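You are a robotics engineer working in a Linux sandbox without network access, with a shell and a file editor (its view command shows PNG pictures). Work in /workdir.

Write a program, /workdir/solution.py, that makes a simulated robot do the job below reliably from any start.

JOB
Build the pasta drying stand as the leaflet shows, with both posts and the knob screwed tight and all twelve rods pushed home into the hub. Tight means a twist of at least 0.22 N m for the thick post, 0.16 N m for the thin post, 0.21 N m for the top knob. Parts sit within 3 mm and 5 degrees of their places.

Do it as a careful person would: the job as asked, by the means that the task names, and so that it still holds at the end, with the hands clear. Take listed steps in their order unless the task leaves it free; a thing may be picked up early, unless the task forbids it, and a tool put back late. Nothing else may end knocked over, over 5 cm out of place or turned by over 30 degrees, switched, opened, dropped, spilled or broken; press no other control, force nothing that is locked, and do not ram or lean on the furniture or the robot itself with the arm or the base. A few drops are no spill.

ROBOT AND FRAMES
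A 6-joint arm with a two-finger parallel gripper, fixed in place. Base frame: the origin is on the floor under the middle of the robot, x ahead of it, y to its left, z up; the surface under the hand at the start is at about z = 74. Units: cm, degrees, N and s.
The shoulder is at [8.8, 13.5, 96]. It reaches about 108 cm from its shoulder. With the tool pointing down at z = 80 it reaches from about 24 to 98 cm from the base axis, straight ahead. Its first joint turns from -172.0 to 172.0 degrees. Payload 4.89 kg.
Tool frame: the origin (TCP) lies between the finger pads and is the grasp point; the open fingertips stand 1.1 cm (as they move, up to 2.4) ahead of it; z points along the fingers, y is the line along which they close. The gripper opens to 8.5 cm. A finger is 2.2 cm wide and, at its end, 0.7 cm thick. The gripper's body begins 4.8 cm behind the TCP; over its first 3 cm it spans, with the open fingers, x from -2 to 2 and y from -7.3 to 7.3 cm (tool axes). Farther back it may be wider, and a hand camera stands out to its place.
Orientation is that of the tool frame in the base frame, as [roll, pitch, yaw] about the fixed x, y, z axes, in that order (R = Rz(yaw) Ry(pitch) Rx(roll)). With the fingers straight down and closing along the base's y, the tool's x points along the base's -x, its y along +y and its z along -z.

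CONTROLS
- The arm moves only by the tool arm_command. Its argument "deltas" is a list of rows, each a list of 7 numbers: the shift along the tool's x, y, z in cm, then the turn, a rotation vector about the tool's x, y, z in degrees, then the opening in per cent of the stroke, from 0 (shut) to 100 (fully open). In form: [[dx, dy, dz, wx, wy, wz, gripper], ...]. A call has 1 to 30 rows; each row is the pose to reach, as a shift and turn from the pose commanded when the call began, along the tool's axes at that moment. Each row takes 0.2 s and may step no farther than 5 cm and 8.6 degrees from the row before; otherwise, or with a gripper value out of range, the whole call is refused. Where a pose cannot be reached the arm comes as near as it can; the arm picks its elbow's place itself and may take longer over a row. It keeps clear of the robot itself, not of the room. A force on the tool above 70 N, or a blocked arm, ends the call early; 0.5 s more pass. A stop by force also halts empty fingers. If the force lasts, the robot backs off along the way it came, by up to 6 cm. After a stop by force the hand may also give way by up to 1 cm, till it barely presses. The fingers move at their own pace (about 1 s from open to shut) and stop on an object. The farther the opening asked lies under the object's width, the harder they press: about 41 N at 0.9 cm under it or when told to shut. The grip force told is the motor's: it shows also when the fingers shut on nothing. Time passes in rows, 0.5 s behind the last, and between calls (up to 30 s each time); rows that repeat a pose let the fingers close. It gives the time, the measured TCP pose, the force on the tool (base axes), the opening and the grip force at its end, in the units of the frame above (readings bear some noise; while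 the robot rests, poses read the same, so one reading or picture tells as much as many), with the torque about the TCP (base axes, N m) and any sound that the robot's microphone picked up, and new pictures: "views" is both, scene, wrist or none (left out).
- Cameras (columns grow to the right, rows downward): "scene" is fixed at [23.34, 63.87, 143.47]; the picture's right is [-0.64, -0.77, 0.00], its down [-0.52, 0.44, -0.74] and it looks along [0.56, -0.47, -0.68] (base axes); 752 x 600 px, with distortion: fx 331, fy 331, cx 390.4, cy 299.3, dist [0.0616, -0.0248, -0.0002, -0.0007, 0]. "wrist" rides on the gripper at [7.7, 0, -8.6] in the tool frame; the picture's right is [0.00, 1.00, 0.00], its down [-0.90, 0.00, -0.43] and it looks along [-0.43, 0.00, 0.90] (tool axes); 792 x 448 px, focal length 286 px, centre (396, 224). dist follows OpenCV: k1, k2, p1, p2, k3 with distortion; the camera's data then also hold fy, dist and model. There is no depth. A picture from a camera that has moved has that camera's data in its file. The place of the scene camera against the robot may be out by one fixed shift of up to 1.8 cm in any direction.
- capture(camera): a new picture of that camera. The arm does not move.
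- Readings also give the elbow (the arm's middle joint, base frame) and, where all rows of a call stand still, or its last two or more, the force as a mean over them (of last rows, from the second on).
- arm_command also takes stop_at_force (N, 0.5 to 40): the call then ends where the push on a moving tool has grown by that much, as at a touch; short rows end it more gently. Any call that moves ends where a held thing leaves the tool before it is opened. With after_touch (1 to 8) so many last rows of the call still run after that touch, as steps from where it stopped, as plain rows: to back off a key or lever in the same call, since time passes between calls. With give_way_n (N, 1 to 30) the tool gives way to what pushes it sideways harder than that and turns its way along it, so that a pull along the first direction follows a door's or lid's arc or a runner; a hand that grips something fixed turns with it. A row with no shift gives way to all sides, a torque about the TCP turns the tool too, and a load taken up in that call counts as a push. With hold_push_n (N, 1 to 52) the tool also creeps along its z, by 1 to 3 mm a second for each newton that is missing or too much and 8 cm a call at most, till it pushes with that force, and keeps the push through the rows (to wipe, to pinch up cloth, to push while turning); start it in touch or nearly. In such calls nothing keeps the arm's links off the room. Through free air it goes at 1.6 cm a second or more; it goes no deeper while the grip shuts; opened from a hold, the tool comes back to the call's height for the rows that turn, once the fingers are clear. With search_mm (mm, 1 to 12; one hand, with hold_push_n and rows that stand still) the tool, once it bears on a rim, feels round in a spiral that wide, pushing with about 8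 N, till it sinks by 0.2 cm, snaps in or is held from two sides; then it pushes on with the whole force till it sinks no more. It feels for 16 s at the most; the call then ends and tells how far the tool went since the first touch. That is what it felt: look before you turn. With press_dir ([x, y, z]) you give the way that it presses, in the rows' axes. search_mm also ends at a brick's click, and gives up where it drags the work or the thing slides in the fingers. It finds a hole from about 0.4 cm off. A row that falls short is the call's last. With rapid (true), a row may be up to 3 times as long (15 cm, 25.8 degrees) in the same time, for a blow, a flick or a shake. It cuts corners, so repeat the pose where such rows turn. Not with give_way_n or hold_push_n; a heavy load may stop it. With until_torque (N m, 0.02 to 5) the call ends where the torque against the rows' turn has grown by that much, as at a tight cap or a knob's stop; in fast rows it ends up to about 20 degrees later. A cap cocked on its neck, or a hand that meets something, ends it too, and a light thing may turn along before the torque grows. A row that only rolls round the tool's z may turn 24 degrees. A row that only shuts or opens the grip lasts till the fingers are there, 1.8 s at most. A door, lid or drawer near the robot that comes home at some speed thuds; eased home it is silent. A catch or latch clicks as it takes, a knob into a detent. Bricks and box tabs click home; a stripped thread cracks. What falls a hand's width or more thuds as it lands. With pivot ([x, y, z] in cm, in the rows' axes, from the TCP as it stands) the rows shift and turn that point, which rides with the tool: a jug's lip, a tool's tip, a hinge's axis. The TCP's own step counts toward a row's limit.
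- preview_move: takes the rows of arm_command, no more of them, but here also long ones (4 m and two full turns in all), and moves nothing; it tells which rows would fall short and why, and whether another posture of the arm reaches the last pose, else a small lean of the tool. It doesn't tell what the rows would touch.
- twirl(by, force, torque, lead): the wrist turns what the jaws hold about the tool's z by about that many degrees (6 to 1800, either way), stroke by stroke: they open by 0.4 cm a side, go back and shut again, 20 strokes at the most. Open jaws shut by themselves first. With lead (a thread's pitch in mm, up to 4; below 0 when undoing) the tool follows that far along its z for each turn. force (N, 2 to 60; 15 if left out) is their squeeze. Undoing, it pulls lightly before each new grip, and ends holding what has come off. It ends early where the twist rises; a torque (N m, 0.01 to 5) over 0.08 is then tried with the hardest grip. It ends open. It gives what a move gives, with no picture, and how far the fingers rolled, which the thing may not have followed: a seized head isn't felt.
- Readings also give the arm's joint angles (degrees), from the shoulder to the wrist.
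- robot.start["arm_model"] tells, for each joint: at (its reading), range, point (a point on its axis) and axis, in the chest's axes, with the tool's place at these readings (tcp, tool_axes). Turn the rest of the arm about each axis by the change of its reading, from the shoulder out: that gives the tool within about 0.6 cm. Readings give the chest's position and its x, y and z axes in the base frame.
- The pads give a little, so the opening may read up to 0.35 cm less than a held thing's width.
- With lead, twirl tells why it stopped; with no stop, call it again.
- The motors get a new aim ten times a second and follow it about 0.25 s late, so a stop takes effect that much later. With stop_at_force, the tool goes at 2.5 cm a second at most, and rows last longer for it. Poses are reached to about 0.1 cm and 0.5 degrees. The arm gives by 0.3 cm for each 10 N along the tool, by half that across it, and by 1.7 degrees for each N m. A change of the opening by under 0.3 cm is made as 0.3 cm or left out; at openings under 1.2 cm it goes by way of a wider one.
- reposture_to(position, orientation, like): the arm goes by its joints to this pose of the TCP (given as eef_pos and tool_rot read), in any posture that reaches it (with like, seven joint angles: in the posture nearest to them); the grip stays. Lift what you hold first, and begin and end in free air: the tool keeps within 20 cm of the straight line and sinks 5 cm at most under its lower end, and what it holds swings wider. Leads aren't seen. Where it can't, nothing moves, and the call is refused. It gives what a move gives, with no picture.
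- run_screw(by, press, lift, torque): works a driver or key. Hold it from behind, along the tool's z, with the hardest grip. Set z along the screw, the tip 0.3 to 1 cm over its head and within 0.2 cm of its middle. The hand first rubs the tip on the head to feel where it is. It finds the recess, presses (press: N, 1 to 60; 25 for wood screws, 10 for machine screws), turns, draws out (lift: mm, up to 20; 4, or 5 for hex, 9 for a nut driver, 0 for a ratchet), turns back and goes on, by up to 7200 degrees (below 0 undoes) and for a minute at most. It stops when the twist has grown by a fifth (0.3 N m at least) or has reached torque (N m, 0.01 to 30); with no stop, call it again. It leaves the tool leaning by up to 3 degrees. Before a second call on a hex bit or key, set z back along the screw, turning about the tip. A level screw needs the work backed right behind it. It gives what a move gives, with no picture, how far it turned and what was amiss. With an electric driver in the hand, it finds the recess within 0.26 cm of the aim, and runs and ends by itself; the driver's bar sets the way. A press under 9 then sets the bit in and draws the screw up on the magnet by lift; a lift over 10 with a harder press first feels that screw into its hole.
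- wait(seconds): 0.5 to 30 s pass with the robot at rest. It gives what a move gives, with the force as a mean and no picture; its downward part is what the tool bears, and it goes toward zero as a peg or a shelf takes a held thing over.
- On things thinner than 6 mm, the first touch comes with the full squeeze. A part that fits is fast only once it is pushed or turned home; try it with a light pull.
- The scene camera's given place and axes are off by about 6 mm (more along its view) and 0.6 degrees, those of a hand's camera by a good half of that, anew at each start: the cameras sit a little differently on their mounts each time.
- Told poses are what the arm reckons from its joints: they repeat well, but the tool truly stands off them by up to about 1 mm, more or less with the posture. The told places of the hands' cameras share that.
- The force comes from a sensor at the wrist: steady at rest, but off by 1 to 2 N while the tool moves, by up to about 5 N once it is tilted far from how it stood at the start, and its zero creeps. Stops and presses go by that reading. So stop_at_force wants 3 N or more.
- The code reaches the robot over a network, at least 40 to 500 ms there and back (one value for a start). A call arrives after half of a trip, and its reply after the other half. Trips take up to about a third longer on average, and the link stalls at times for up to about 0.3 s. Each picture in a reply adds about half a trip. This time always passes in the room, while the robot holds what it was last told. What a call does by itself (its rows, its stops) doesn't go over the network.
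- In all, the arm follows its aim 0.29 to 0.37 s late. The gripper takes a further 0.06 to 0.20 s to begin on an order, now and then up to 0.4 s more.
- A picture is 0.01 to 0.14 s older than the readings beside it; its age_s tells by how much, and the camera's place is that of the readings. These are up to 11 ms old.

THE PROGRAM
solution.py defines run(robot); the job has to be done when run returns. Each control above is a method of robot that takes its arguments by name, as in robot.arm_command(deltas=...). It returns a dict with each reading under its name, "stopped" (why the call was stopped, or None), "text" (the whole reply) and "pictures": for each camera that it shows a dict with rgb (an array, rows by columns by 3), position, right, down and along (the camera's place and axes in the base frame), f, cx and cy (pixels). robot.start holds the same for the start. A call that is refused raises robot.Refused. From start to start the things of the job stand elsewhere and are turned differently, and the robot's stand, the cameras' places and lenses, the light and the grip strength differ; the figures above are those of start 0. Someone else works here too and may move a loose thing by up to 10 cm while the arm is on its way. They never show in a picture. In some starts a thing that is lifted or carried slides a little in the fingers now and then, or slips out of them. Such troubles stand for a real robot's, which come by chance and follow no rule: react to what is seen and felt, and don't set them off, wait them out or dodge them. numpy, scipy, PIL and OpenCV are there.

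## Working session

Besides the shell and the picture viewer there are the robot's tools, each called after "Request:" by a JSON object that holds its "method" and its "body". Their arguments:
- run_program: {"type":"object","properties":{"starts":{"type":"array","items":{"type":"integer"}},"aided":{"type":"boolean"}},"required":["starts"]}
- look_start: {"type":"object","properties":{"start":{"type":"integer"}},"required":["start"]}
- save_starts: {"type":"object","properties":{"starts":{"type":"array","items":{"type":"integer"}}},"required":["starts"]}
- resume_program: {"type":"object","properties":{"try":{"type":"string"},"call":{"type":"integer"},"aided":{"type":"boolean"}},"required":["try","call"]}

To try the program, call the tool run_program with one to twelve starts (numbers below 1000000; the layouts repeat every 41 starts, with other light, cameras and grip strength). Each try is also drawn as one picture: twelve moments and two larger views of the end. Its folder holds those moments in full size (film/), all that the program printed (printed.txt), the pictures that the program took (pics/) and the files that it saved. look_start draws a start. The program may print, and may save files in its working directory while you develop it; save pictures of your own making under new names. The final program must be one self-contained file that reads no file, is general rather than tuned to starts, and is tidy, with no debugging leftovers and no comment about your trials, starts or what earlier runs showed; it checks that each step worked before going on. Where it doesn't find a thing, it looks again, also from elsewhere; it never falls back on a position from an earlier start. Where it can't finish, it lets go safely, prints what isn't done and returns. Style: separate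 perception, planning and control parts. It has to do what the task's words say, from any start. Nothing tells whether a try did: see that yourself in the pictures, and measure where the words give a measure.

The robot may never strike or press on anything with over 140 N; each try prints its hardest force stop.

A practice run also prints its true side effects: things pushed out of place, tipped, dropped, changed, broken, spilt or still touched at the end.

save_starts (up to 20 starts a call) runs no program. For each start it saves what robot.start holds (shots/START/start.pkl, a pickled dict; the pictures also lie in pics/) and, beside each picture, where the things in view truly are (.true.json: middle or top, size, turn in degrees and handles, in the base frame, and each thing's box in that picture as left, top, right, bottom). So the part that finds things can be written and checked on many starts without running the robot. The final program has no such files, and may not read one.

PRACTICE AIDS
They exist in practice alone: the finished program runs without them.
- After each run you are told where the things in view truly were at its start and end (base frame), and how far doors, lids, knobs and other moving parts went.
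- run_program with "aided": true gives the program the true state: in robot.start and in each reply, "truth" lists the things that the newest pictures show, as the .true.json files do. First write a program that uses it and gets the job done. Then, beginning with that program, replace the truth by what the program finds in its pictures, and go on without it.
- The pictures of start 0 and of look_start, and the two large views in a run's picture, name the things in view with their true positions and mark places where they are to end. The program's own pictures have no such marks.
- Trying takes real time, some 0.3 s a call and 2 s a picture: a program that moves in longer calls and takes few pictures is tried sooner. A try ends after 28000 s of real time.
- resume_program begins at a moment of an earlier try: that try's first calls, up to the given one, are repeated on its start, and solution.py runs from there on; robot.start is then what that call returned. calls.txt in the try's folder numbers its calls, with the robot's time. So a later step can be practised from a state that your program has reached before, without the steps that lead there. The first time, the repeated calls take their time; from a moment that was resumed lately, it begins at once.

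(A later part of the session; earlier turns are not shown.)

```bash
cd /workdir && wc -l src/* && cat build.sh && cat src/50_job.py
```

```text
  149 src/00_head.py
  164 src/10_parts.py
  509 src/20_perception.py
  419 src/30_planning.py
  142 src/40_control.py
  766 src/50_job.py
 2149 total
#!/bin/bash
cd /workdir; cat src/[0-9]*.py > solution.py
if [ "$1" != final ]; then cat dev/hook.py >> solution.py; echo "_STOP='$1'" >> solution.py; fi
python3 -m py_compile solution.py
# =============================================================================
# Job
# =============================================================================

ATTEMPTS = 6
ROD_NUDGES = ((0, 0), (0, 0.15), (0, -0.15), (0.2, 0), (-0.2, 0))     # sideways and up


class Stuck(Exception):
    """The job cannot be finished."""


class Scene:
    """What is known of the table and the things on it."""

    def __init__(self):
        self.fixed = list(BODY)
        self.rests = []
        self.table = None
        self.loose = []
        self.foot = None
        self.built = [FOOT]
        self.tight = set()
        self.phase = None      # the azimuth of the hub's first hole
        self.filled = set()

    def set_table(self, table):
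        self.table = table
        deep, wide = np.array(TABLE_SIZE) / 2
        self.fixed.append(box(table, (deep, deep + 50), (-wide - 100, wide + 100), (-TABLE, 150)))

    def add(self, thing):
        self.loose.append(thing)
        if thing.part is ROD and all(abs(thing.at(h)[2] - TABLE - REST_HEIGHT) < 0.25 for h in (0, ROD.length)):
            cradle = upright(thing.centre, azimuth(thing.axis))
            self.rests.append(box(cradle, (-REST_RAILS[1], REST_RAILS[1]), (-2.7, 2.7), (-REST_HEIGHT, 0.1)))

    def forget(self, thing):
        self.loose = [other for other in self.loose if other is not thing]

    def take_off(self, part):
        self.built.remove(part)
        self.tight.discard(part)

    def all(self, part):
        return [thing for thing in self.loose if thing.part is part]

    def neighbours(self, thing):
        """The loose parts of the stack that lie close to a thing, the nearest first."""
        gaps = {other: norm(other.centre - thing.centre) for other in self.loose if other.part not in (thing.part, ROD)}
        return sorted((other for other in gaps if gaps[other] < 15), key=gaps.get)

    def mounted(self, part):
        return Thing(part, flat(self.foot) + Z * level(part), Z)

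    def rod_in(self, hole):
        out = heading(self.phase + hole * 360 / RODS)
        return Thing(ROD, self.mounted(HUB).at(HOLE_HEIGHT) + out * HOLE_BOTTOM, out)

    def stand(self):
        if self.foot is None:
            return []
        stack = [self.mounted(part).slid(0 if part in self.tight else part.thread) for part in self.built]
        return stack + [self.rod_in(hole) for hole in self.filled]

    def above(self, part):
        """The solids of the stand that come after a part."""
        return solids_of(self.stand()[STACK.index(part) + 1:])

    def in_rest(self, thing):
        return any(rest.distance(thing.centre) < 1 for rest in self.rests)

    def rails(self):
        return [replace(rest, bore=REST_RAILS[0]) for rest in self.rests]

    def furniture(self, thing):
        """The solids other than parts. Of a rest that a thing lies in, only the rails count."""
        return self.fixed + [rail if thing and rest.distance(thing.centre) < 1 else rest
                             for rest, rail in zip(self.rests, self.rails())]

    def solids(self, but=None):
        """All that stands in the way, but for a thing."""
        things = [thing for thing in self.loose if thing is not but] + self.stand()
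        return self.furniture(but) + obstacles_of(things)

    def solids_for(self, thing):
        """The solids, but for a thing, as they will stand when its turn comes."""
        if thing.part is ROD:
            return self.solids(thing)
        count = STACK.index(thing.part)
        things = [other for other in self.loose if other.part not in STACK[:count + 1]]
        return self.furniture(thing) + obstacles_of(things + list(map(self.mounted, STACK[:count])))

    def explains(self, rod):
        """Whether what looks like a loose rod runs along a known rod or along a rest's rail."""
        spine = rod.at(np.linspace(0, ROD.length, 9)[:, None])
        doubles = [(other.solids(), 0.4) for other in self.all(ROD)]
        doubles += [(self.rod_in(hole).solids(), 1.5) for hole in self.filled]
        doubles += [(self.rails(), 0.4)] * bool(self.rests)
        return any(np.median(np.min([solid.distance(spine) for solid in solids], axis=0)) < gap
                   for solids, gap in doubles)

    def screens(self, part):
        """The things that can hide a part."""
        return self.fixed + self.above(DISH) + solids_of(t for t in self.loose if t.part not in (part, ROD))

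    def area(self, near=None, reach=80.0, rests=True, overhang=1.0):
        """Points on the table top, all over it or near a place, with or without those under the rod rests."""
        points = grid(self.table.p if near is None else near, reach, 0.5)
        points = points[np.all(abs(self.table.local(points)[:, :2]) < np.array(TABLE_SIZE) / 2 + overhang, axis=1)]
        for rest in [] if rests else self.rests:
            points = points[rest.distance(points) > 0.1]
        return points

    def floors(self, near):
        """The heights over the table at which a part may have come to rest, anywhere or near a place."""
        heights = [0, REST_HEIGHT - ROD.radius]
        if near is not None and norm(flat(near - self.foot)) < 30:
            heights += [level(THICK) - TABLE, FOOT.seat + DISH.length]
            heights += [level(HUB) + HUB.length - TABLE] * (HUB in self.built)
            heights += [level(HUB) + HOLE_HEIGHT + ROD.radius - TABLE] * bool(self.filled)
        return heights

    def roomy_spots(self, but):
        return roomy_spots(self.area()[::7], self.table, self.solids(but))

    def missing(self):
        """What is left to do, in words."""
        steps = [f"{part.name} not on" for part in STACK if part not in self.built]
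        steps += [f"{part.name} not tight" for part in self.built if part.twist and part not in self.tight]
        return steps + [f"{RODS - len(self.filled)} rods not home"] * (len(self.filled) < RODS)


@dataclass
class Load:
    """A part in the hand, in the tool frame, as it was taken up and as it is now."""
    grasp: Grasp
    taken: Thing
    seemed: Thing        # how the camera alone placed it then
    agreement: float     # how well the picture bore it out then
    now: Thing


class Builder:
    def __init__(self, robot):
        self.camera = Camera()
        self.arm = Arm(robot, self.camera)
        self.scene = Scene()
        self.load = None
        self.hole = None     # the hole that is being filled
        self.failed = []     # tool poses at which a grasp has failed

    def target(self, part):
        return self.scene.rod_in(self.hole) if part is ROD else self.scene.mounted(part)

    # ---- getting about ------------------------------------------------------

    def go(self, goal, opening=None):
        """Takes the hand, and what it holds, to a pose by a free way. The fingers narrow first and widen last."""
        arm, scene = self.arm, self.scene
        held = self.load and self.load.now
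        top = [box(scene.table, (-100, 100), (-100, 100), (-10, 0))] if scene.table else []
        corners = route(arm.aim, goal, arm.width, scene.solids() + top, held)
        if corners is None:
            raise Mishap("there is no free way")
        arm.opening = min(arm.opening, opening or STROKE)
        arm.travel(corners, 3.5 if held else 4.5)
        if norm(arm.pose.p - goal.p) > 1.5:
            raise Mishap("the arm fell short")
        if opening and opening > arm.opening:
            arm.grip(opening)

    def draw_back(self):
        """Takes the open fingers straight off whatever is between them."""
        out = way_out(self.arm.aim, self.arm.width, self.scene.solids())
        if out:
            self.arm.travel([out], 2)

    def past_load(self, view):
        """The same picture, but known to be partly hidden by the held part."""
        view = copy(view)
        view.hand = view.hand + (self.load.now.moved(view.tool).solids() if self.load else [])
        return view

    def look_from(self, poses, most):
        """Pictures from some of the poses, skipping those that can't be reached."""
        views = []
        for pose in poses:
            try:
                self.go(pose, None if self.load else STROKE)
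            except Mishap:
                if self.load:
                    self.check_grip()
                continue
            views.append(self.past_load(self.arm.look()))
            if len(views) == most:
                break
        return views

    def look_over(self, place, sides, radius):
        """Pictures from high up, at some angles to either side of a place's bearing."""
        return self.look_from([overview(azimuth(place - BASE_AXIS) + side, radius) for side in sides], len(sides))

    def look_at(self, target, distance, most, leans=(0, 15, 30), apart=70, screens=()):
        """Pictures of a place from different sides."""
        poses = []
        for pose in viewpoints(target, distance, leans, self.scene.solids(), screens, self.load and self.load.now):
            if all(angle(flat(pose.R[:, 0]), flat(other.R[:, 0])) > apart for other in poses):
                poses.append(pose)
        return self.look_from(poses, most)

    def look_closely(self, target, distance, most, **options):
        views = self.look_at(target, distance, most, **options) or self.look_at(target, distance + 12, most)
        if not views:
            raise Mishap("no viewpoint can be reached")
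        return views

    # ---- finding things -----------------------------------------------------

    def survey(self):
        """Finds the table, the leaflet, the foot and the loose parts."""
        arm, scene = self.arm, self.scene
        start = arm.aim.p
        arm.travel([Pose(flat(start) + Z * max(start[2], TABLE + 40), arm.aim.R)])
        views = self.look_over(start, (0,), 55)
        self.camera.tint = views[0].table[1:]
        views += self.look_over(start, (25, -30), 55)
        middle = find_table(views, start).p
        views += self.look_over(middle, (-32, -5, 25), 44)
        scene.set_table(find_table(views, middle))
        views += self.look_over(scene.table.p, (-37, -14, 11, 33), 78)
        leaflet = find_leaflet(views, scene.area()[::4])
        if leaflet is None:
            views += self.look_over(scene.table.p, (40, 20, 0, -20, -40), 42)
            leaflet = find_leaflet(views, scene.area()[::2])
        if leaflet is None:
            raise Stuck("the leaflet was not found")
        scene.fixed += leaflet_solids(leaflet)
        views += self.locate_foot(views)
        for part in (ROD, *STACK[1:]):
            floors = scene.floors(None) if part is ROD else [0]
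            for thing in find_parts(views, part, scene.area(rests=False), scene.screens(part), part.count, floors):
                scene.add(thing)
        for part in (*STACK[1:], ROD):
            while len(scene.all(part)) < part.count:
                self.seek(part)

    def locate_foot(self, views):
        """Measures the foot, and the camera's mount by it, from close by. Gives those pictures."""
        scene = self.scene
        for _ in range(3):
            for foot in candidates(views, FOOT, scene.area()[::3], solids=scene.fixed, most=2):
                close = self.look_closely(foot.at(FOOT.length), 30, 3)
                for some in (close, close + views):
                    foot, = calibrate(self.camera, some, [foot], scene.fixed)
                if fit(close, foot, ON_TABLE, scene.fixed, reach=0.4)[1] > 0.5:
                    scene.foot = foot.base
                    return close
                self.camera.error = np.zeros(6)
            views = self.look_over(scene.table.p, (35, 10, -15, -40), 62)
        raise Stuck("the marble foot was not found")

    def seek(self, part, near=None):
        """Looks for a part that isn't where it was, first near a place, then all over the table."""
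        scene = self.scene
        rounds = [(lambda: self.look_at(flat(near) + Z * TABLE, 38, 3), near, 25)] * (near is not None)
        rounds += [(lambda: self.look_over(scene.table.p, (50, 20, -10, -40), 50), None, 80),
                   (lambda: self.look_over(scene.table.p, (-37, -14, 11, 33), 78), None, 80),
                   (lambda: self.look_at(scene.foot, 32, 4, leans=(35, 20)), scene.foot, 30)]
        views = []
        for look, middle, reach in rounds:
            views += look()
            for rough in self.strays(views, part, middle, reach):
                close = self.look_at(rough.centre, 30, 3, leans=(0, 20, 35), screens=scene.screens(part))
                for thing in self.strays(views + close, part, rough.centre, 6):
                    scene.add(thing)
                    return thing
        raise Stuck(f"the {part.name} was not found")

    def strays(self, views, part, near, reach):
        """Parts of a kind that the pictures show within reach of a place, and that are not known yet."""
        if not views:
            return []
        scene, most = self.scene, RODS + 2 if part is ROD else 1
        area = scene.area(near, reach, overhang=part.length / 2 + 1)
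        things = find_parts(views, part, area, scene.screens(part), most, scene.floors(near), fallen=True)
        return [thing for thing in things if not (part is ROD and scene.explains(thing))]

    def stand_in_place(self, view):
        """Whether a picture agrees with where the stand is taken to be."""
        scene = self.scene
        base = scene.mounted(DISH if DISH in scene.built else FOOT)
        screens = scene.fixed + scene.above(base.part)
        if len(find_edges(view, base, 0.1, screens).points) < 25:
            return True
        seen, support = fit([view], base, ON_TABLE, screens)
        return support > 0.35 and seen.apart(base) < 0.6

    def locate_stand(self):
        """Finds the stand again, in case it was moved."""
        scene = self.scene
        base = scene.mounted(DISH if DISH in scene.built else FOOT)
        views = self.look_closely(base.centre, 42, 3)
        seen, support = fit(views, base, ON_TABLE, scene.fixed + scene.above(base.part))
        if support < 0.4 or seen.apart(base) > 0.6:
            guesses = candidates(views, base.part, scene.area(base.base, 15), base.base[2] - TABLE, most=3)
            seen, support = max((fit(views, guess, ON_TABLE) for guess in guesses or [base]), key=lambda f: f[1])
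        if support < 0.4:
            raise Mishap("the stand is out of sight")
        if seen.apart(base) > 0.3:
            scene.foot = flat(seen.base) + Z * TABLE

    def measure_holes(self):
        scene = self.scene
        views = self.look_closely(scene.mounted(HUB).centre, 22, 2, leans=(30, 40), apart=30)
        hub, support = fit(views, scene.mounted(HUB), ON_TABLE, scene.above(HUB), reach=0.5)
< truncated lines 328-430 >
...sp, load.now, target, lead, self.scene.solids(target))
        return plan and plan[1]

    def hover(self, target, lead):
        """Brings the held part to a step before a target. Gives the tool pose at the target."""
        self.check_grip()
        pose = self.placing(target, lead)
        if pose is None:
            raise Mishap(f"the {target.part.name} cannot reach its place as it is held")
        self.go(pose.shifted(lead))
        return pose

    def present(self):
        """Brings the held part just before its place in the stand and gives the picture from there."""
        part, located = self.load.now.part, False
        for _ in range(ATTEMPTS):
            self.hover(self.target(part), lead_of(self.target(part)))
            view = self.arm.look()
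            if self.check_load(view) > 0.6:
                continue
            if located or self.stand_in_place(self.past_load(view)):
                return view
            self.locate_stand()
            located = True
        raise Mishap(f"the {part.name} keeps sliding in the fingers")

    def release(self, back=LET_GO):
        arm = self.arm
        arm.grip(self.load.grasp.opening)
        self.load = None
        arm.travel([backed_off(arm.aim, back)], 2)

    def set_down(self, place):
        """Lowers the held part at a place till it touches, and leaves it there."""
        pose = self.hover(place, LIFT)
        self.arm.feel([(pose.shifted(Z * 1.0), 0.4), (pose.shifted(-Z * 0.5), 0.15)], 4)
        self.check_grip()
        self.scene.loose.append(place)
        self.release(STANDOFF)

    def put_back(self):
        """Sets the held part down: a rod, if it can, where it was taken from; any other at a roomy place."""
        thing = self.load.grasp.thing
        roomy = laid_at(thing, self.scene.roomy_spots(thing))
        for place in [thing, *roomy] if thing.part is ROD else [*roomy, thing]:
            if self.placing(place, LIFT):
                return self.set_down(place)
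        raise Stuck(f"the {thing.part.name} cannot be set down")

    def shift(self, thing, limit=np.inf):
        """Moves a thing to a roomy place, if that is easy enough. Tells whether it did."""
        scene, part = self.scene, thing.part
        place = plan_shift(thing, self.target(part), scene.roomy_spots(thing), scene.solids(thing),
                           scene.solids_for(thing), limit)
        if place:
            self.pick(thing, place)
            self.set_down(place)
        return bool(place)

    def make_handy(self, part):
        """Moves a part, or those that are in its way, if it would be hard to mount from where it lies."""
        scene, target = self.scene, self.scene.mounted(part)
        for _ in range(ATTEMPTS):
            thing = (scene.all(part) or [self.seek(part)])[0]
            direct = plan_transfer(thing, target, lead_of(target), scene.solids_for(thing))
            if direct and direct.cost > (36 if thing.lying else 15) and part is not DISH:
                self.shift(thing, direct.cost - 5)
            if direct or self.shift(thing):
                return
            if not any(map(self.shift, scene.neighbours(thing))):
                break
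        raise Stuck(f"the {part.name} is out of reach")

    # ---- the stack ----------------------------------------------------------

    def mount(self, part):
        """Sets a part on the stand, screws it tight if it has a thread, and checks how it sits."""
        scene = self.scene
        if part not in scene.built:
            self.put_on(part)
        if part.twist and part not in scene.tight:
            self.screw(part)
        seen = self.inspect(scene.mounted(part))
        if seen is None:
            scene.take_off(part)
            raise Mishap(f"the {part.name} is not on the stand")
        if seen.base[2] > level(part) + 0.35:
            scene.tight.discard(part)
            raise Mishap(f"the {part.name} sits too high")

    def put_on(self, part):
        """Takes a part and lowers it over the stud on top of the stand."""
        arm, scene = self.arm, self.scene
        self.make_handy(part)
        self.pick(scene.all(part)[0])
        self.present()
        seated, stud = self.bringing(scene.mounted(part)), stud_end(part) - level(part)

        def height():
            self.check_grip()
            return arm.pose.p[2] - seated.p[2]

        arm.travel([seated.shifted(Z * (stud + HOVER - 0.5))], 1)
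        arm.feel([(seated.shifted(Z * (stud - 0.5)), 0.2)], 4)
        for bound in (height() > stud - 0.4, True, True, True):
            if bound:
                arm.search(-Z, 6)
            if height() > stud - 0.4:
                break
            down = Pose(flat(arm.aim.p) + Z * (seated.p[2] + part.thread), seated.R)
            legs = [(down.shifted(Z * 0.5), 0.4)] * int(height() > part.thread + 0.7)
            arm.feel(legs + [(down.shifted(-Z * 0.7), 0.15)], 4)
            if height() < part.thread + 0.35:
                scene.built.append(part)
                self.release()
                return
        arm.travel([arm.aim.shifted(Z * (stud + HOVER - height()))], 1)
        raise Mishap(f"the {part.name} did not go over the stud")

    def screw(self, part):
        """Runs a threaded part down stroke by stroke and tightens it."""
        arm, scene, width = self.arm, self.scene, 2 * part.radius
        place = scene.mounted(part).at(part.length + {THICK: 0.2, THIN: 2.1, KNOB: -0.6}[part])
        lowest, pinch = place[2] - 0.6, 0.35
        start = Pose(place, rolled(place, -Z, np.array(-160.0)))
        before = way_out(start, width + 1.4, scene.solids())
        if before is None:
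            raise Stuck(f"the {part.name} cannot be reached from above")
        self.go(before, width + 1.4)
        arm.feel([(start, 0.5)], 5)
        for _ in range(14):
            unloaded = arm.force
            arm.grip(width - pinch)
            if arm.squeeze < 12:
                pinch += 0.3
                arm.grip(width - pinch)
            if arm.squeeze < 12 or abs(arm.width - width) > 0.5:
                scene.take_off(part)
                raise Mishap(f"the {part.name} is not on its stud")
            arm.give_way(unloaded)
            place = arm.aim.p
            resists = arm.spin(160 - arm.roll, 0.6 * part.twist)
            if not resists:
                arm.give_way(unloaded)
                place = flat(arm.aim.p) + Z * max(arm.aim.p[2], lowest)
            arm.grip(width + 1.0)
            if resists:
                arm.roll_to(-70, place)
                twist = self.tighten(part)
                if twist > 1.1 * part.twist:
                    print(f"The {part.name} is tight at {twist:.2f} N m.")
                    scene.tight.add(part)
                    self.draw_back()
                    return
            arm.roll_to(-160, place)
        raise Stuck(f"the {part.name} does not get tight")

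    def tighten(self, part):
        """Turns on with a harder and harder grip, whose slip limits the twist. Gives the twist reached."""
        arm, width = self.arm, 2 * part.radius
        unloaded, zero = arm.force, arm.twist
        for squeeze in (0.6, 0.85, 1.3, 1.3):
            arm.grip(width - squeeze)
            twists = []
            for _ in range(4):
                arm.give_way(unloaded)
                twists.append(arm.wrench(6) - zero)
            twist = np.mean(sorted(twists)[-2:])
            if not 0.3 < twist / part.twist < 1.35:
                break
        arm.grip(width + 1.4)
        return twist

    # ---- the rods -----------------------------------------------------------

    def fill(self, count):
        """Sets rods in till so many are home."""
        while len(self.scene.filled) < count:
            self.pick(self.choose_rod())
            self.insert_rod()

    def choose_rod(self):
        """Gives the rod nearest the stand and chooses a hole next in the row for it.

        Holes at the limit of reach come first, and those whose rods would hang over loose ones last.
        """
        scene = self.scene
        rods = sorted(scene.all(ROD) or [self.seek(ROD)], key=lambda rod: norm(rod.centre - scene.foot))
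        holes = {(hole + side) % RODS for hole in scene.filled for side in (1, -1)} - scene.filled or range(RODS)

        def rank(hole):
            end = flat(scene.rod_in(hole).at(ROD.length))
            crowding = sum(np.exp(-norm(end - flat(rod.centre)) / 5) for rod in rods)
            return crowding - 0.1 * max(norm(end - BASE_AXIS) - 95, 0)

        for last_resort, rod in product((False, True), rods):
            for self.hole in sorted(holes, key=rank):
                if self.plan(rod):
                    return rod
            if (last_resort or not scene.in_rest(rod)) and self.shift(rod):
                return scene.loose[-1]
        raise Stuck("no rod can be brought to the next hole")

    def line_up(self):
        """Brings the held rod before its hole. Gives the tool pose at which it will be home."""
        for _ in range(3):
            view, target = self.present(), self.target(ROD)
            left = np.cross(Z, target.axis)
            aside = hole_offset(view, target.at(HOLE_DEPTH), target.axis)
            if aside is None:
                return self.bringing(target)
            if abs(aside) < 0.4:
                tip = fit_held(view, self.load.now, IN_PINCH).base - self.load.now.base
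                return self.bringing(target).shifted(left * (aside - left @ view.tool.R @ tip))
            self.scene.phase += np.degrees(aside / HUB.radius)
        raise Mishap("the hole is not where it should be")

    def insert_rod(self):
        arm, home, out = self.arm, self.line_up(), self.target(ROD).axis
        for sideways, up in ROD_NUDGES:
            line = home.shifted(np.cross(Z, out) * sideways + Z * up)
            arm.travel([line.shifted(out * (HOLE_DEPTH + 0.3))], 1)
            unloaded = arm.force
            arm.ease(-out, 1.4, 0.05, 6)
            if self.push_home(home, out, unloaded):
                self.scene.filled.add(self.hole)
                self.release()
                return
            back = arm.aim.R @ self.load.now.axis * (HOLE_DEPTH + 0.6 - (arm.pose.p - home.p) @ out)
            arm.feel([(arm.aim.shifted(back), 0.15)], 10)
        arm.travel([home.shifted(out * (HOLE_DEPTH + HOVER))], 1)
        raise Mishap("the rod did not go into its hole")

    def push_home(self, home, out, unloaded):
        """Pushes on a held rod whose end is in its hole. Tells whether it bears on the bottom."""
        arm = self.arm

        def short():
            self.check_grip()
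            return (arm.pose.p - home.p) @ out

        for _ in range(3):
            if not -1.2 < short() < HOLE_DEPTH - 0.5:
                break
            arm.ease(-out, max(short(), 0) + 0.4, 0.06, 4)
            if short() < 0.5 and arm.bear(-out, unloaded, 3) and short() < 0.35:
                return True
        return False

    def check_rods(self):
        """Looks at the rods from above, pushes home any that stands out and replaces any that has gone."""
        scene = self.scene
        for _ in range(4):
            self.fill(RODS)
            views, proud = self.look_closely(scene.mounted(HUB).centre, 30, 3), {}
            for hole in range(RODS):
                place = scene.rod_in(hole)
                rod, support = fit_mounted(views, place, solids_of(scene.stand()[:len(STACK)]))
                if support < 0.45:
                    scene.filled.remove(hole)
                elif (rod.at(ROD.length) - place.at(ROD.length)) @ place.axis > 0.18:
                    proud[hole] = rod
            if len(scene.filled) == RODS and not proud:
                return
            for self.hole, rod in proud.items():
                self.press_in(rod)
        raise Stuck("a rod does not stay home")

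    def press_in(self, rod):
        """Grips a rod that stands out of its hole and pushes it home."""
        scene, place = self.scene, self.target(ROD)
        scene.filled.remove(self.hole)
        scene.loose.append(rod)
        try:
            self.take(rod)
            self.push_home(self.bringing(place), place.axis, self.arm.force)
        finally:
            scene.loose = [thing for thing in scene.loose if thing.apart(rod) > 3]
            scene.filled.add(self.hole)
            self.let_go()

    # ---- the whole ----------------------------------------------------------

    def persist(self, step, *arguments):
        """Runs a step, and again after a mishap."""
        for attempt in range(ATTEMPTS):
            try:
                if attempt:
                    self.recover()
                return step(*arguments)
            except Mishap as mishap:
                print(f"Trying again: {mishap}.")
        raise Stuck("a step failed again and again")

    def let_go(self):
        """Opens the fingers, unless they are open, and draws them back."""
        arm, load, self.load = self.arm, self.load, None
        if load or arm.opening < arm.width - 0.1:
            arm.grip(max(arm.width + 1.4, load.grasp.opening if load else 0))
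        self.draw_back()

    def recover(self):
        """Frees the hand: puts back what it holds, or finds the part that it has lost."""
        scene, load, where = self.scene, self.load, self.arm.pose.p
        if load and self.holds():
            self.put_back()
            return
        self.let_go()
        if load:
            part = load.now.part
            if norm(flat(where - self.target(part).centre)) > 14 or not self.inspect(self.target(part)):
                self.seek(part, where)
            elif part is ROD:
                scene.filled.add(self.hole)
            else:
                scene.built.append(part)

    def build(self):
        self.survey()
        self.persist(self.mount, DISH)
        for part in STACK[2:]:
            self.persist(self.make_handy, part)
        for part in STACK[2:]:
            self.persist(self.mount, part)
        self.persist(self.measure_holes)
        for count in range(1, RODS + 1):
            self.persist(self.fill, count)
        self.persist(self.check_rods)

    def withdraw(self):
        """Lets go of whatever is held, on the table if it can, and clears the work."""
        arm = self.arm
        try:
            if self.load and self.holds():
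                self.put_back()
            self.let_go()
            self.go(overview(azimuth(arm.aim.p - BASE_AXIS), 48), STROKE)
        except (Mishap, Stuck) as trouble:
            print(f"The hand could not be cleared: {trouble}.")


def run(robot):
    builder = Builder(robot)
    try:
        builder.build()
    except Exception as trouble:     # whatever ends the work, the hand has to let go safely
        print(f"Not finished ({trouble}). Left to do: {', '.join(builder.scene.missing()) or 'the last check'}.")
    builder.withdraw()
```

```bash
cd /workdir && sed -n 325,432p src/50_job.py
```

```text
        views = self.look_closely(place.centre, 18 + 1.5 * place.part.radius, 2, leans=(25, 35, 10), apart=30)
        seen, support = fit_mounted(views, place, self.scene.screens(ROD) if place.part is ROD else ())
        return seen if support > 0.45 else None

    def resight(self, thing, view, least):
        """Measures a loose thing anew. Gives None, and forgets it, if it has less support than the least."""
        scene = self.scene
        seen, support = fit_loose(view, thing, scene.screens(thing.part))
        scene.forget(thing)
        if support < least:
            return None
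        if seen.lying and seen.part.stud:
            seen = right_way_round([view], seen)
        scene.loose.append(seen)
        return seen

    # ---- taking and holding -------------------------------------------------

    def plan(self, thing, place=None):
        """A grasp with which a thing can be set into the stand or, if one is given, at a place on the table."""
        scene, target = self.scene, place or self.target(thing.part)
        return plan_transfer(thing, target, LIFT if place else lead_of(target), scene.solids(thing), self.failed)

    def take(self, thing, place=None):
        """Grips a thing in such a way that it can be set at its place."""
        arm, scene, part = self.arm, self.scene, thing.part
        for least in (0.55, 0.55, 0.45, 0.35, 0.35, 0.35):     # each search that finds it again adds to the trust
            grasp = self.plan(thing, place)
            if grasp is None:
                raise Mishap(f"the {part.name} is out of reach")
            self.go(backed_off(grasp.pose, STANDOFF), grasp.opening)
            seen = self.resight(thing, arm.look(), least)
            if seen and seen.apart(thing) < 0.8:
                break
            thing = seen or self.seek(part, thing.centre)
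        else:
            raise Mishap(f"the {part.name} does not stay put")
        grasp = grasp.carried_to(seen if seen.axis @ grasp.thing.axis > 0 else seen.reversed())
        arm.travel([backed_off(grasp.pose, STANDOFF - 2)])
        arm.feel([(backed_off(grasp.pose, 1), 0.5), (grasp.pose, 0.25)], 5)
        there, support = fit_loose(arm.look(), grasp.thing, scene.screens(part))
        scene.forget(seen)
        blocked = arm.leant or norm(arm.pose.p - grasp.pose.p) > 0.4
        if blocked or support < 0.3 or there.apart(grasp.thing) > 0.6:
            self.failed += [grasp.pose] * bool(blocked)
            arm.travel([backed_off(grasp.pose, STANDOFF)])
            self.seek(part, thing.centre)
            raise Mishap(f"the {part.name} is not between the fingers")
        arm.grip(0)
        if thing.overturned:
            arm.travel([arm.aim.shifted(LIFT)], 1)
        view = arm.look()
        if part is DISH or thing.overturned:
            taken = seemed = fit_held(view, grasp.held)
        else:
            taken = fit([view], there, ON_TABLE, scene.screens(part), reach=0.4)[0].moved(view.tool.inverse())
            seemed = fit_held(view, taken)
        self.load = Load(grasp, taken, seemed, held_agreement(view, taken), taken)
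        self.failed += [grasp.pose] * (not self.holds())
        self.check_grip()

    def pick(self, thing, place=None):
        self.take(thing, place)
        self.arm.travel([self.arm.aim.shifted(LIFT)], 1.5)

    def holds(self):
        return -0.45 < self.arm.width - self.load.grasp.width < 0.4 and self.arm.width > 0.2

    def check_grip(self):
        if not self.holds():
            raise Mishap(f"the {self.load.now.part.name} is not in the hand")

    def check_load(self, view):
        """Measures how the held part has slid in the fingers. Gives how far since the last look."""
        load, last = self.load, self.load.now
        self.check_grip()
        if held_agreement(view, last) > load.agreement - 0.15:
            return 0.0
        seems = refit_held(view, load.seemed)
        if seems is None:
            raise Mishap(f"the {last.part.name} cannot be made out in the hand")
        load.now = Thing(seems.part, load.taken.base + seems.base - load.seemed.base,
                         unit(load.taken.axis + seems.axis - load.seemed.axis))
        return load.now.apart(last)

    def bringing(self, target):
        """The tool pose, turned as little as may be, that has the held part at a target."""
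        held, turns = self.load.now, self.arm.aim.R
        R = swing(turns @ held.axis, target.axis) @ turns
        return Pose(target.base - R @ held.base, R)

    def placing(self, target, lead):
        """The best tool pose that has the held part at a target; or None."""
        load = self.load
        plan = plan_placing(load.grasp, load.now, target, lead, self.scene.solids(target))
        return plan and plan[1]

    def hover(self, target, lead):
        """Brings the held part to a step before a target. Gives the tool pose at the target."""
        self.check_grip()
        pose = self.placing(target, lead)
        if pose is None:
            raise Mishap(f"the {target.part.name} cannot reach its place as it is held")
        self.go(pose.shifted(lead))
        return pose

    def present(self):
        """Brings the held part just before its place in the stand and gives the picture from there."""
```

```bash
cd /workdir && cat src/30_planning.py
```

```text
# =============================================================================
# Planning
# =============================================================================

BASE_AXIS, SHOULDER_HEIGHT = np.array([6.0, 0.0, 0.0]), 96.0
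UPPER_ARM, FOREARM, WRIST_OFFSET, WRIST_LINK, HAND = 42.5, 39.2, 13.4, 10.0, 24.2
BODY = [Solid(upright(BASE_AXIS + Z * 50), np.array([13, 13, 50]), True),       # the robot's pedestal
        Solid(upright([-11, -15, 90]), np.array([4.5, 4.5, 90]), True)]         # the mast that stands on it
MAST_BEARING = -85.0     # the hand clears the mast up to here at any reach
ROLL_LIMIT = 171.0
EYE = np.array([7.7, 0, -8.6])     # the wrist camera's place in the tool frame
MARGIN = 2.0             # the robot passes things at this distance where it can
STANDOFF = 9.0           # the hand looks at a part from this far behind its grasp
LET_GO = 4.0             # it draws back this far from a part that it has set in place
LIFT = Z * 3.0           # a part leaves the table, and comes back to it, by this step
OVERHANG = 11.5          # a rod that is held farther from its end cannot be steered into its hole
HOVER = 1.2              # a held part waits this far before its stud or hole


def wrist_axes(places, pointing):
    """The wrist's centre, the normal of the arm's plane and the direction of the last wrist link."""
    centre = places - HAND * pointing
    reach = np.maximum(norm(flat(centre - BASE_AXIS), axis=-1), WRIST_OFFSET)
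    left = heading(azimuth(centre - BASE_AXIS) - np.degrees(np.arcsin(WRIST_OFFSET / reach)) + 90)
    return centre, left, unit(np.cross(pointing, left))


def roll_of(places, turns):
    """The angle of the arm's last joint."""
    link, front = wrist_axes(places, turns[..., 2])[2], -turns[..., 0]
    return np.degrees(np.arctan2(dot(np.cross(link, front), turns[..., 2]), dot(link, front)))


def rolled(places, pointing, roll):
    """Tool orientations with the fingers pointing a given way and the last joint at a given angle."""
    link, a = wrist_axes(places, pointing)[2], np.radians(roll)[..., None]
    x = -link * np.cos(a) - np.cross(pointing, link) * np.sin(a)
    return np.stack([x, np.cross(pointing, x), pointing], axis=-1)


def arm_spheres(places, turns):
    """Spheres that cover the arm's links at tool poses, their radii, and which poses are in reach."""
    pointing = turns[..., 2]
    centre, left, link = wrist_axes(places, pointing)
    shoulder = BASE_AXIS + Z * SHOULDER_HEIGHT
    wrist = centre - WRIST_LINK * link - WRIST_OFFSET * left
    span = norm(wrist - shoulder, axis=-1, keepdims=True)
    way = (wrist - shoulder) / span
    foot = (span ** 2 + UPPER_ARM ** 2 - FOREARM ** 2) / (2 * span)
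    elbow = shoulder + way * foot + np.cross(way, left) * np.sqrt(np.maximum(UPPER_ARM ** 2 - foot ** 2, 0))
    reached = ((span[:, 0] < UPPER_ARM + FOREARM - 0.45) & (span[:, 0] > 22) & (abs(dot(pointing, left)) < 0.85)
               & (abs(roll_of(places, turns)) <= ROLL_LIMIT))
    links = [((shoulder + elbow) / 2 + 13.5 * left, elbow + 13.5 * left, 4, 6.5),
             (elbow + 8 * left, elbow, 2, 6.8), (elbow, wrist, 14, 6.9),
             (wrist - 1.5 * left, centre - WRIST_LINK * link, 4, 5.2),
             (centre - (WRIST_LINK + 2) * link, centre, 4, 5.3),
             (centre - 2 * pointing, places - 9.5 * pointing, 6, 4.7)]
    spheres = np.stack([a + (b - a) * t for a, b, n, _ in links for t in np.linspace(0, 1, n)], axis=1)
    return spheres, np.concatenate([np.full(n, r) for _, _, n, r in links]), reached


def hand_spheres(opening):
    """Spheres in the tool frame that cover the fingers and the camera, and their radii."""
    points, radii = [np.array([8.2, 0, -9.7]), np.array([4.5, 0, -11.5])], [3.9, 3.0]
    for spans in finger_boxes(opening):
        ticks = [np.linspace(low, high, int((high - low) / 1.6) + 2) for low, high in spans]
        corners = list(product(*ticks))
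        points += corners
        radii += [0.0 if spans[0][1] < 1.5 else 0.6] * len(corners)
    return np.array(points), np.array(radii)


def clearance(places, turns, opening, solids, load=None):
    """The least gap between the robot, with what it holds, and the solids; -9 where out of reach."""
    spheres, radii, reached = arm_spheres(places, turns)
    points, sizes = hand_spheres(opening)
    if load is not None:
        shell = load.shell()
        points, sizes = np.vstack([points, shell]), np.append(sizes, np.zeros(len(shell)))
    gaps = np.full(len(places), 9.0)
    hand = places[:, None] + points @ np.swapaxes(turns, 1, 2)
    for centres, margins in ((spheres, radii), (hand, sizes)):
        middle = centres.mean(axis=1)
        extent = norm(centres - middle[:, None], axis=-1).max(axis=1) + margins.max() + 3
        for solid in solids:
            near = reached & (solid.distance(middle) < extent)
            if near.any():
                gaps[near] = np.minimum(gaps[near], (solid.distance(centres[near]) - margins).min(axis=1))
        gaps[(centres[..., 2] - margins).min(axis=1) < TABLE + 0.05] = -1
    return np.where(reached, gaps, -9.0)


def unpack(poses):
    return np.array([pose.p for pose in poses]), np.array([pose.R for pose in poses])


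def between(start, goal, step, degrees=7.5):
    """Poses along a straight line, start left out, on which the last joint keeps within its range."""
    first, last = roll_of(*unpack([start, goal]))
    count = int(np.ceil(max(norm(goal.p - start.p) / step, 1)))
    while True:
        t = np.linspace(0, 1, count + 1)
        places = start.p + (goal.p - start.p) * t[:, None]
        pointing = unit(start.R[:, 2] + (goal.R[:, 2] - start.R[:, 2]) * t[:, None])
        turns = rolled(places, pointing, first + (last - first) * t)
        widest = norm(turn_vector(np.swapaxes(turns[:-1], 1, 2) @ turns[1:]), axis=1).max()
        if widest <= degrees or count > 200:
            return [Pose(*pose) for pose in zip(places[1:], turns[1:])]
        count = max(count + 1, int(count * widest / degrees))


def carried(pose, shift, lean=0.0, roll=0.0):
    """A tool pose after a shift, with the last joint and the fingers' direction changed only as told."""
    place, joint = pose.p + shift, np.clip(roll_of(pose.p, pose.R) + roll, -ROLL_LIMIT + 0.1, ROLL_LIMIT - 0.1)
    return Pose(place, rolled(place, unit(pose.R[:, 2] + lean), joint))


def detour(start, goal, free):
    """The corners of the shortest way with one plain step away from each end; or None."""
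    def vias(end):
        shifts = [Z * rise for rise in (4, 8, 13, 19, 25, 32, 39)] + [-end.R[:, 2] * 8]
        shifts += [Z * rise + heading(azimuth(end.p - BASE_AXIS) + side) * far for rise, far, side
                   in product((3, 12, 22, 32), (8, 16), (180, 120, -120, 60, -60, 0))]
        return [(0.0, end)] + [(norm(shift) + 0.5 * norm(flat(shift)), carried(end, shift)) for shift in shifts]

    pairs = sorted(product(vias(start), vias(goal)), key=lambda ab: ab[0][0] + ab[1][0] + norm(ab[0][1].p - ab[1][1].p))
    known, tries = {start: True, goal: True}, 0
    for (_, a), (_, b) in pairs:
        for via, leg in ((a, (start, a)), (b, (b, goal))):
            if via not in known:
                known[via] = free(*leg)
        if known[a] and known[b]:
            if free(a, b):
                return [via for via in (a, b) if via not in (start, goal)] + [goal]
            tries += 1
            if tries > 200:
                break
    return None


def ramble(start, goal, free):
    """The corners of a way found by random steps from both ends; or None."""
    random, trees = np.random.default_rng(0), ([[start]], [[goal]])
    for i in range(1500):
        own, other = trees[i % 2], trees[1 - i % 2]
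        branch, size = own[random.integers(len(own))], random.uniform(0.3, 1.5)
        step = carried(branch[-1], size * random.normal([0, 0, 2], 6), size * random.normal(0, 0.15, 3),
                       size * random.normal(0, 20))
        if step.R[2, 2] > -0.5 or not free(branch[-1], step):
            continue
        own.append(branch + [step])
        link = min(other, key=lambda b: norm(b[-1].p - step.p))
        if free(step, link[-1]):
            way, corners = (own[-1] + link[::-1])[::1 if i % 2 == 0 else -1], []
            while len(way) > 1:
                way = way[max(k for k in range(1, len(way)) if k == 1 or free(way[0], way[k])):]
                corners.append(way[0])
            return corners
    return None


def route(start, goal, opening, solids, load=None):
    """The corners of a short, low way clear of the solids, the goal last; or None.

    The way keeps a margin; near an end that is tight itself, it need only be no tighter.
    """
    ends = clearance(*unpack([start, goal]), opening, solids, load)
    if ends[1] < -2:
        return None

    def free(a, b, near):
        places, turns = unpack(between(a, b, 1.0, 5))
        away = norm(places[:, None] - [start.p, goal.p], axis=-1)
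        need = np.maximum(ends, -0.3) - 0.15 + 0.2 * np.maximum(away - near, 0)
        gaps = clearance(places, turns, opening, solids, load)
        return np.all((gaps >= np.minimum(need.min(axis=1), MARGIN)) | (away[:, 0] < 1.1) & (ends[0] < -2))

    for search, near in ((detour, 0), (detour, 8), (ramble, 8)):
        corners = search(start, goal, partial(free, near=near))
        if corners:
            return corners
    return None


def way_out(pose, opening, solids):
    """The nearest pose in a straight line at which the open fingers are clear of a part between them; or None."""
    x, z = pose.R[:, 0], pose.R[:, 2]
    for shift in (-5 * z, -8 * z, 5.5 * x, -5.5 * x):
        gaps = clearance(*unpack([pose, *between(pose, pose.shifted(shift), 0.5)]), opening, solids)
        if gaps.min() > max(gaps[0] - 0.2, -1) and gaps[-1] > 1.2:
            return pose.shifted(shift)
    return None


@dataclass(frozen=True, eq=False)
class Grasp:
    thing: Thing
    pose: Pose
    held: Thing          # the part in the tool frame
    opening: float       # on the way in
    width: float         # when shut on the part
    cost: float

    def carried_to(self, thing):
        """The same grasp on the part at a slightly different place."""
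        R = swing(self.thing.axis, thing.axis)
        pose = Pose(thing.centre + R @ (self.pose.p - self.thing.centre), R @ self.pose.R)
        return replace(self, thing=thing, pose=pose)


def backed_off(pose, by):
    return pose.shifted(-pose.R[:, 2] * by)


def rim_pinch(yaw, flip, lean, height):
    """A tool pose, in the dish's frame, with the fingertips to both sides of its wall."""
    out, a = heading(yaw), np.radians(lean)
    z, x = -Z * np.cos(a) - out * np.sin(a), flip * np.cross(Z, out)
    return Pose(out * (6.75 + 0.22 * height) + Z * height - z * fingertip(0), np.column_stack([x, np.cross(z, x), z]))


def rim_grasps(dish):
    """Pinches of the dish's wall. A hand that leans more than the wall does tips the dish up as it shuts."""
    for yaw, flip, lean in product(range(0, 360, 15), (1, -1), DISH_SLOPE + np.arange(0, 43, 7)):
        height = max(0.8, 0.15 + 1.85 * np.sin(np.radians(lean)))
        held = Thing(DISH, np.zeros(3), Z).moved(rim_pinch(yaw, flip, DISH_SLOPE, height).inverse())
        yield Grasp(dish, dish.frame @ rim_pinch(yaw, flip, lean, height), held, 2.2, 0.47, lean - DISH_SLOPE)


def scoop(yaw, flip, tip, bite, opening):
    """A tool pose, in the hub's frame, with a finger reaching by bite past the rim on the boss's side."""
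    out, a = heading(yaw), np.radians(tip)
    z, x, pad = Z * np.sin(a) - out * np.cos(a), flip * np.cross(Z, out), Z * np.cos(a) + out * np.sin(a)
    place = out * HUB.radius + Z * HUB.length + pad * (0.15 - opening / 2) + z * (bite - fingertip(opening))
    return Pose(place, np.column_stack([x, np.cross(z, x), z]))


def scoop_grasps(hub):
    """Grasps of an overturned hub by its faces. The lower finger tips it up as the hand shuts."""
    for yaw, flip, tip, bite in product(range(0, 360, 10), (1, -1), (10, 20, 28, 33, 38, 43), (0.6, 1.6)):
        held = Thing(HUB, np.zeros(3), Z).moved(scoop(yaw, flip, 0, bite + 0.3, HUB.length + 0.3).inverse())
        pose = hub.frame @ scoop(yaw, flip, tip, bite, STROKE)
        yield Grasp(hub, pose, held, STROKE, HUB.length, 2 * tip - 10 * bite + 16)


def top_grasps(thing):
    """Grasps from above of a standing part, the hub by its boss."""
    height, width = {THICK: (6.0, 3.6), THIN: (7.8, 2.8), HUB: (0, 3.8),
                     COLLAR: (0, 2.75), KNOB: (0.9, 3.25)}[thing.part]
    floor = HUB.length if thing.part is HUB else 0
    for yaw, lean in product(range(0, 360, 15), range(-50, 51, 10)):
        R = pointing_down(yaw, lean)
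        tip = Z * max(height, floor + 0.15 + 1.12 * abs(R[2, 0])) + heading(yaw) * np.clip(lean / 60, -0.65, 0.65)
        pose = thing.frame @ Pose(tip - R[:, 2] * fingertip(width), R)
        yield Grasp(thing, pose, thing.moved(pose.inverse()), width + 1.7, width, max(0.2 * lean, -0.4 * lean))


def side_grasp(thing, height, front, lean, bank, cost):
    """A grasp across a lying part; the tool's -x heads along front times its axis.

    It is of no use unless the table lets the pads reach past the part's middle.
    """
    width = 2 * thing.part.radius
    R = turn(thing.axis * bank) @ pointing_down(azimuth(front * thing.axis), lean)
    spot = thing.at(height)
    floor = max(TABLE, spot[2] - REST_DEPTH) if thing.part is ROD else TABLE
    room = (spot[2] - floor - 0.15 - 1.12 * abs(R[2, 0]) - (width / 2 + 1.3) * abs(R[2, 1])) / -R[2, 2]
    past = min(1.0, room)
    bite = past * np.cos(np.radians(lean)) + 1.12 * abs(np.sin(np.radians(lean)))
    pose = Pose(spot - R[:, 2] * (fingertip(width) - past), R)
    opening = width + (1.2 if thing.part is ROD else 1.8)
    cost += 15 * (1 - past) if bite > 0.25 else np.inf
    return Grasp(thing, pose, thing.moved(pose.inverse()), opening, width, cost)


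def end_grasps(thing):
    """Grasps of a short, lying part by its two ends. They serve to bring it within easier reach."""
    width = thing.part.length
    for front, lean in product((1, -1), range(-50, 51, 10)):
        R = pointing_down(azimuth(np.cross(Z, front * thing.axis)), lean)
        past = min(1.0, (thing.part.radius - 0.15 - 1.12 * abs(R[2, 0])) / -R[2, 2])
        pose = Pose(thing.centre - R[:, 2] * (fingertip(width) - past), R)
        yield Grasp(thing, pose, thing.moved(pose.inverse()), width + 1.8, width, 30 + 0.3 * abs(lean))


def grasps(thing):
    part = thing.part
    if part is DISH:
        return list(rim_grasps(thing))
    if thing.overturned:
        return list(scoop_grasps(thing))
    if not thing.lying:
        return list(top_grasps(thing))
    if part is ROD:
        return [side_grasp(rod, height, front, lean, bank,
                           2 * abs(height - 6.3) + 8 * (front > 0) + 0.3 * abs(lean) + 0.4 * abs(bank))
                for rod, height, front, lean, bank in product(
                    (thing, thing.reversed()), (6.3, 5.2, 7.4, 8.5, 10, 12.5, 14.2), (-1, 1),
                    (0, 12, -12, 22, -22, 32, -32, 42, -42, -52), (0, 15, -15))]
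    sides = [side_grasp(thing, share * part.length, front, lean, bank,
                        (lean / 12) ** 2 + 0.5 * max(lean, 0) + 25 * (0.72 - share) + 0.4 * abs(bank))
             for share, front, lean, bank in product(
                 (0.72, 0.5, 0.3), (1, -1), (-50, -45, -38, -30, -22, -11, 0, 11, 22, 30, 38), (0, 20, -20))]
    return sides + (list(end_grasps(thing)) if part in (COLLAR, KNOB) else [])


def strain(poses, gaps):
    """A cost for tool poses that are tight or near the last joint's limits."""
    return 12 * np.maximum(1.2 - gaps, 0) ** 2 + (abs(roll_of(*unpack(poses))) / 110) ** 3


def least_gap(poses, shifts, opening, solids):
    """The clearance of each pose, the least over some shifts of it."""
    places, turns = unpack(poses)
    return np.min([clearance(places + shift(turns), turns, opening, solids) for shift in shifts], axis=0)


def lead_of(target):
    """The shift from a part's place in the stand to where it waits just clear of its stud or hole."""
    return target.axis * (HOVER + (HOLE_DEPTH if target.part is ROD else stud_end(target.part) - level(target.part)))


def plan_placing(grasp, held, target, lead, solids):
    """The cost and the tool pose of the best way to set a part, given in the tool frame, at a target; or None."""
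    if lead[2] < HOVER and norm(held.base) > OVERHANG:
        return None
    hand = held.frame.inverse()
    first = azimuth(Z @ target.frame.R) - azimuth(hand.R @ (Z @ grasp.pose.R)) if target.lying else 0
    spins = np.arange(0, 360, ROD_FACET if target.lying else 10)
    poses = [target.frame @ upright(np.zeros(3), first + spin) @ hand for spin in spins]
    poses = [pose for pose in poses if angle(pose.R[:, 2], -Z) < 70]
    if not poses:
        return None
    places, turns = unpack(poses)
    gaps = least_gap(poses, (lambda R: 0, lambda R: lead, lambda R: -LET_GO * R[..., 2]), grasp.opening, solids)
    rolling = abs(roll_of(places, turns) - roll_of(grasp.pose.p, grasp.pose.R))
    costs = strain(poses, gaps) + rolling / 90 + (angle(turns[..., 2], -Z) / 12) ** 2
    costs[gaps < 0.05] = np.inf
    return (costs.min(), poses[costs.argmin()]) if np.isfinite(costs.min()) else None


def plan_transfer(thing, target, lead, solids, failed=()):
    """The best grasp of a thing with which it can be set at a target, with the cost of it all; or None.

    Tool poses like those at which a grasp has failed come last.
    """
    options = grasps(thing)
    poses = [grasp.pose for grasp in options]
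    gaps = least_gap(poses, [lambda R, by=by: -by * R[..., 2] for by in (0, 4, STANDOFF)], options[0].opening, solids)
    costs = np.array([grasp.cost for grasp in options]) + strain(poses, gaps)
    places, turns = unpack(poses)
    for pose in failed:
        costs += 50 * (norm(places - pose.p, axis=1) < 3) * (angle(turns[..., 2], pose.R[:, 2]) < 13)
    best, least, tried = None, np.inf, 0
    for i in np.argsort(costs):
        if costs[i] >= least or tried > 25:
            break
        placing = gaps[i] >= 0.1 and plan_placing(options[i], options[i].held, target, lead, solids)
        tried += bool(placing)
        if placing and costs[i] + placing[0] < least:
            least = costs[i] + placing[0]
            best = replace(options[i], cost=least)
    return best


def roomy_spots(area, table, solids, most=5):
    """Places on the table, well apart, that are within easy reach and far from all things."""
    edge = (np.array(TABLE_SIZE) / 2 - abs(table.local(area)[:, :2])).min(axis=1)
    room = np.min([solid.distance(area + Z * 2) for solid in solids] + [edge], axis=0)
    merit, spots = np.minimum(room, 15) - 0.4 * np.maximum(abs(norm(flat(area - BASE_AXIS), axis=1) - 60) - 12, 0), []
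    merit[room < 8] = -np.inf
    while len(spots) < most and np.isfinite(merit.max()):
        spots.append(area[merit.argmax()])
        merit[norm(area - spots[-1], axis=1) < 10] = -np.inf
    return spots


def laid_at(thing, spots):
    """The ways that a thing can be left at the spots: as it rests now, or an overturned hub righted on its rim."""
    ways = heading(np.arange(0, 360, 60))
    if thing.overturned:
        ways = unit(ways * 0.8 + Z)
    elif not thing.lying:
        ways = [Z]
    return [Thing.about(thing.part, spot + Z * thing.part.rise(way), way) for spot, way in product(spots, ways)]


def plan_shift(thing, target, spots, solids, later_solids, limit):
    """A place to which a thing can be moved now and from which it can be taken to its target later; or None.

    Neither move may cost more than the limit.
    """
    best, least = None, np.inf
    for place in laid_at(thing, spots):
        onward = plan_transfer(place, target, lead_of(target), later_solids)
        there = onward and onward.cost < min(least, limit) and plan_transfer(thing, place, LIFT, solids)
        if there and there.cost < limit and onward.cost + 0.3 * there.cost < least:
            best, least = place, onward.cost + 0.3 * there.cost
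    return best


def viewpoints(target, distance, leans, solids, screens, load=None):
    """Free tool poses that show a target past the screens, near the middle of the picture; the least twisted first."""
    poses = []
    for lean, side in product(leans, (0, 40, -40, 80, -80, 120, -120, 155, -155)):
        R = pointing_down(azimuth(target - BASE_AXIS) + side, lean)
        eye = target - R @ [-0.3 * distance, 0, 0.95 * distance]
        if not any(screen.hides(eye, target[None])[0] for screen in screens):
            poses.append(Pose(eye - R @ EYE, R))
    gaps = clearance(*unpack(poses), STROKE, solids, load) if poses else []
    return [pose for pose, gap in zip(poses, gaps) if gap > 2]


def overview(bearing, radius):
    """A tool pose high over the table."""
    bearing = max(bearing, MAST_BEARING)
    return Pose(BASE_AXIS + heading(bearing) * radius + Z * (TABLE + 42), pointing_down(bearing, 5 * (radius > 70)))
```

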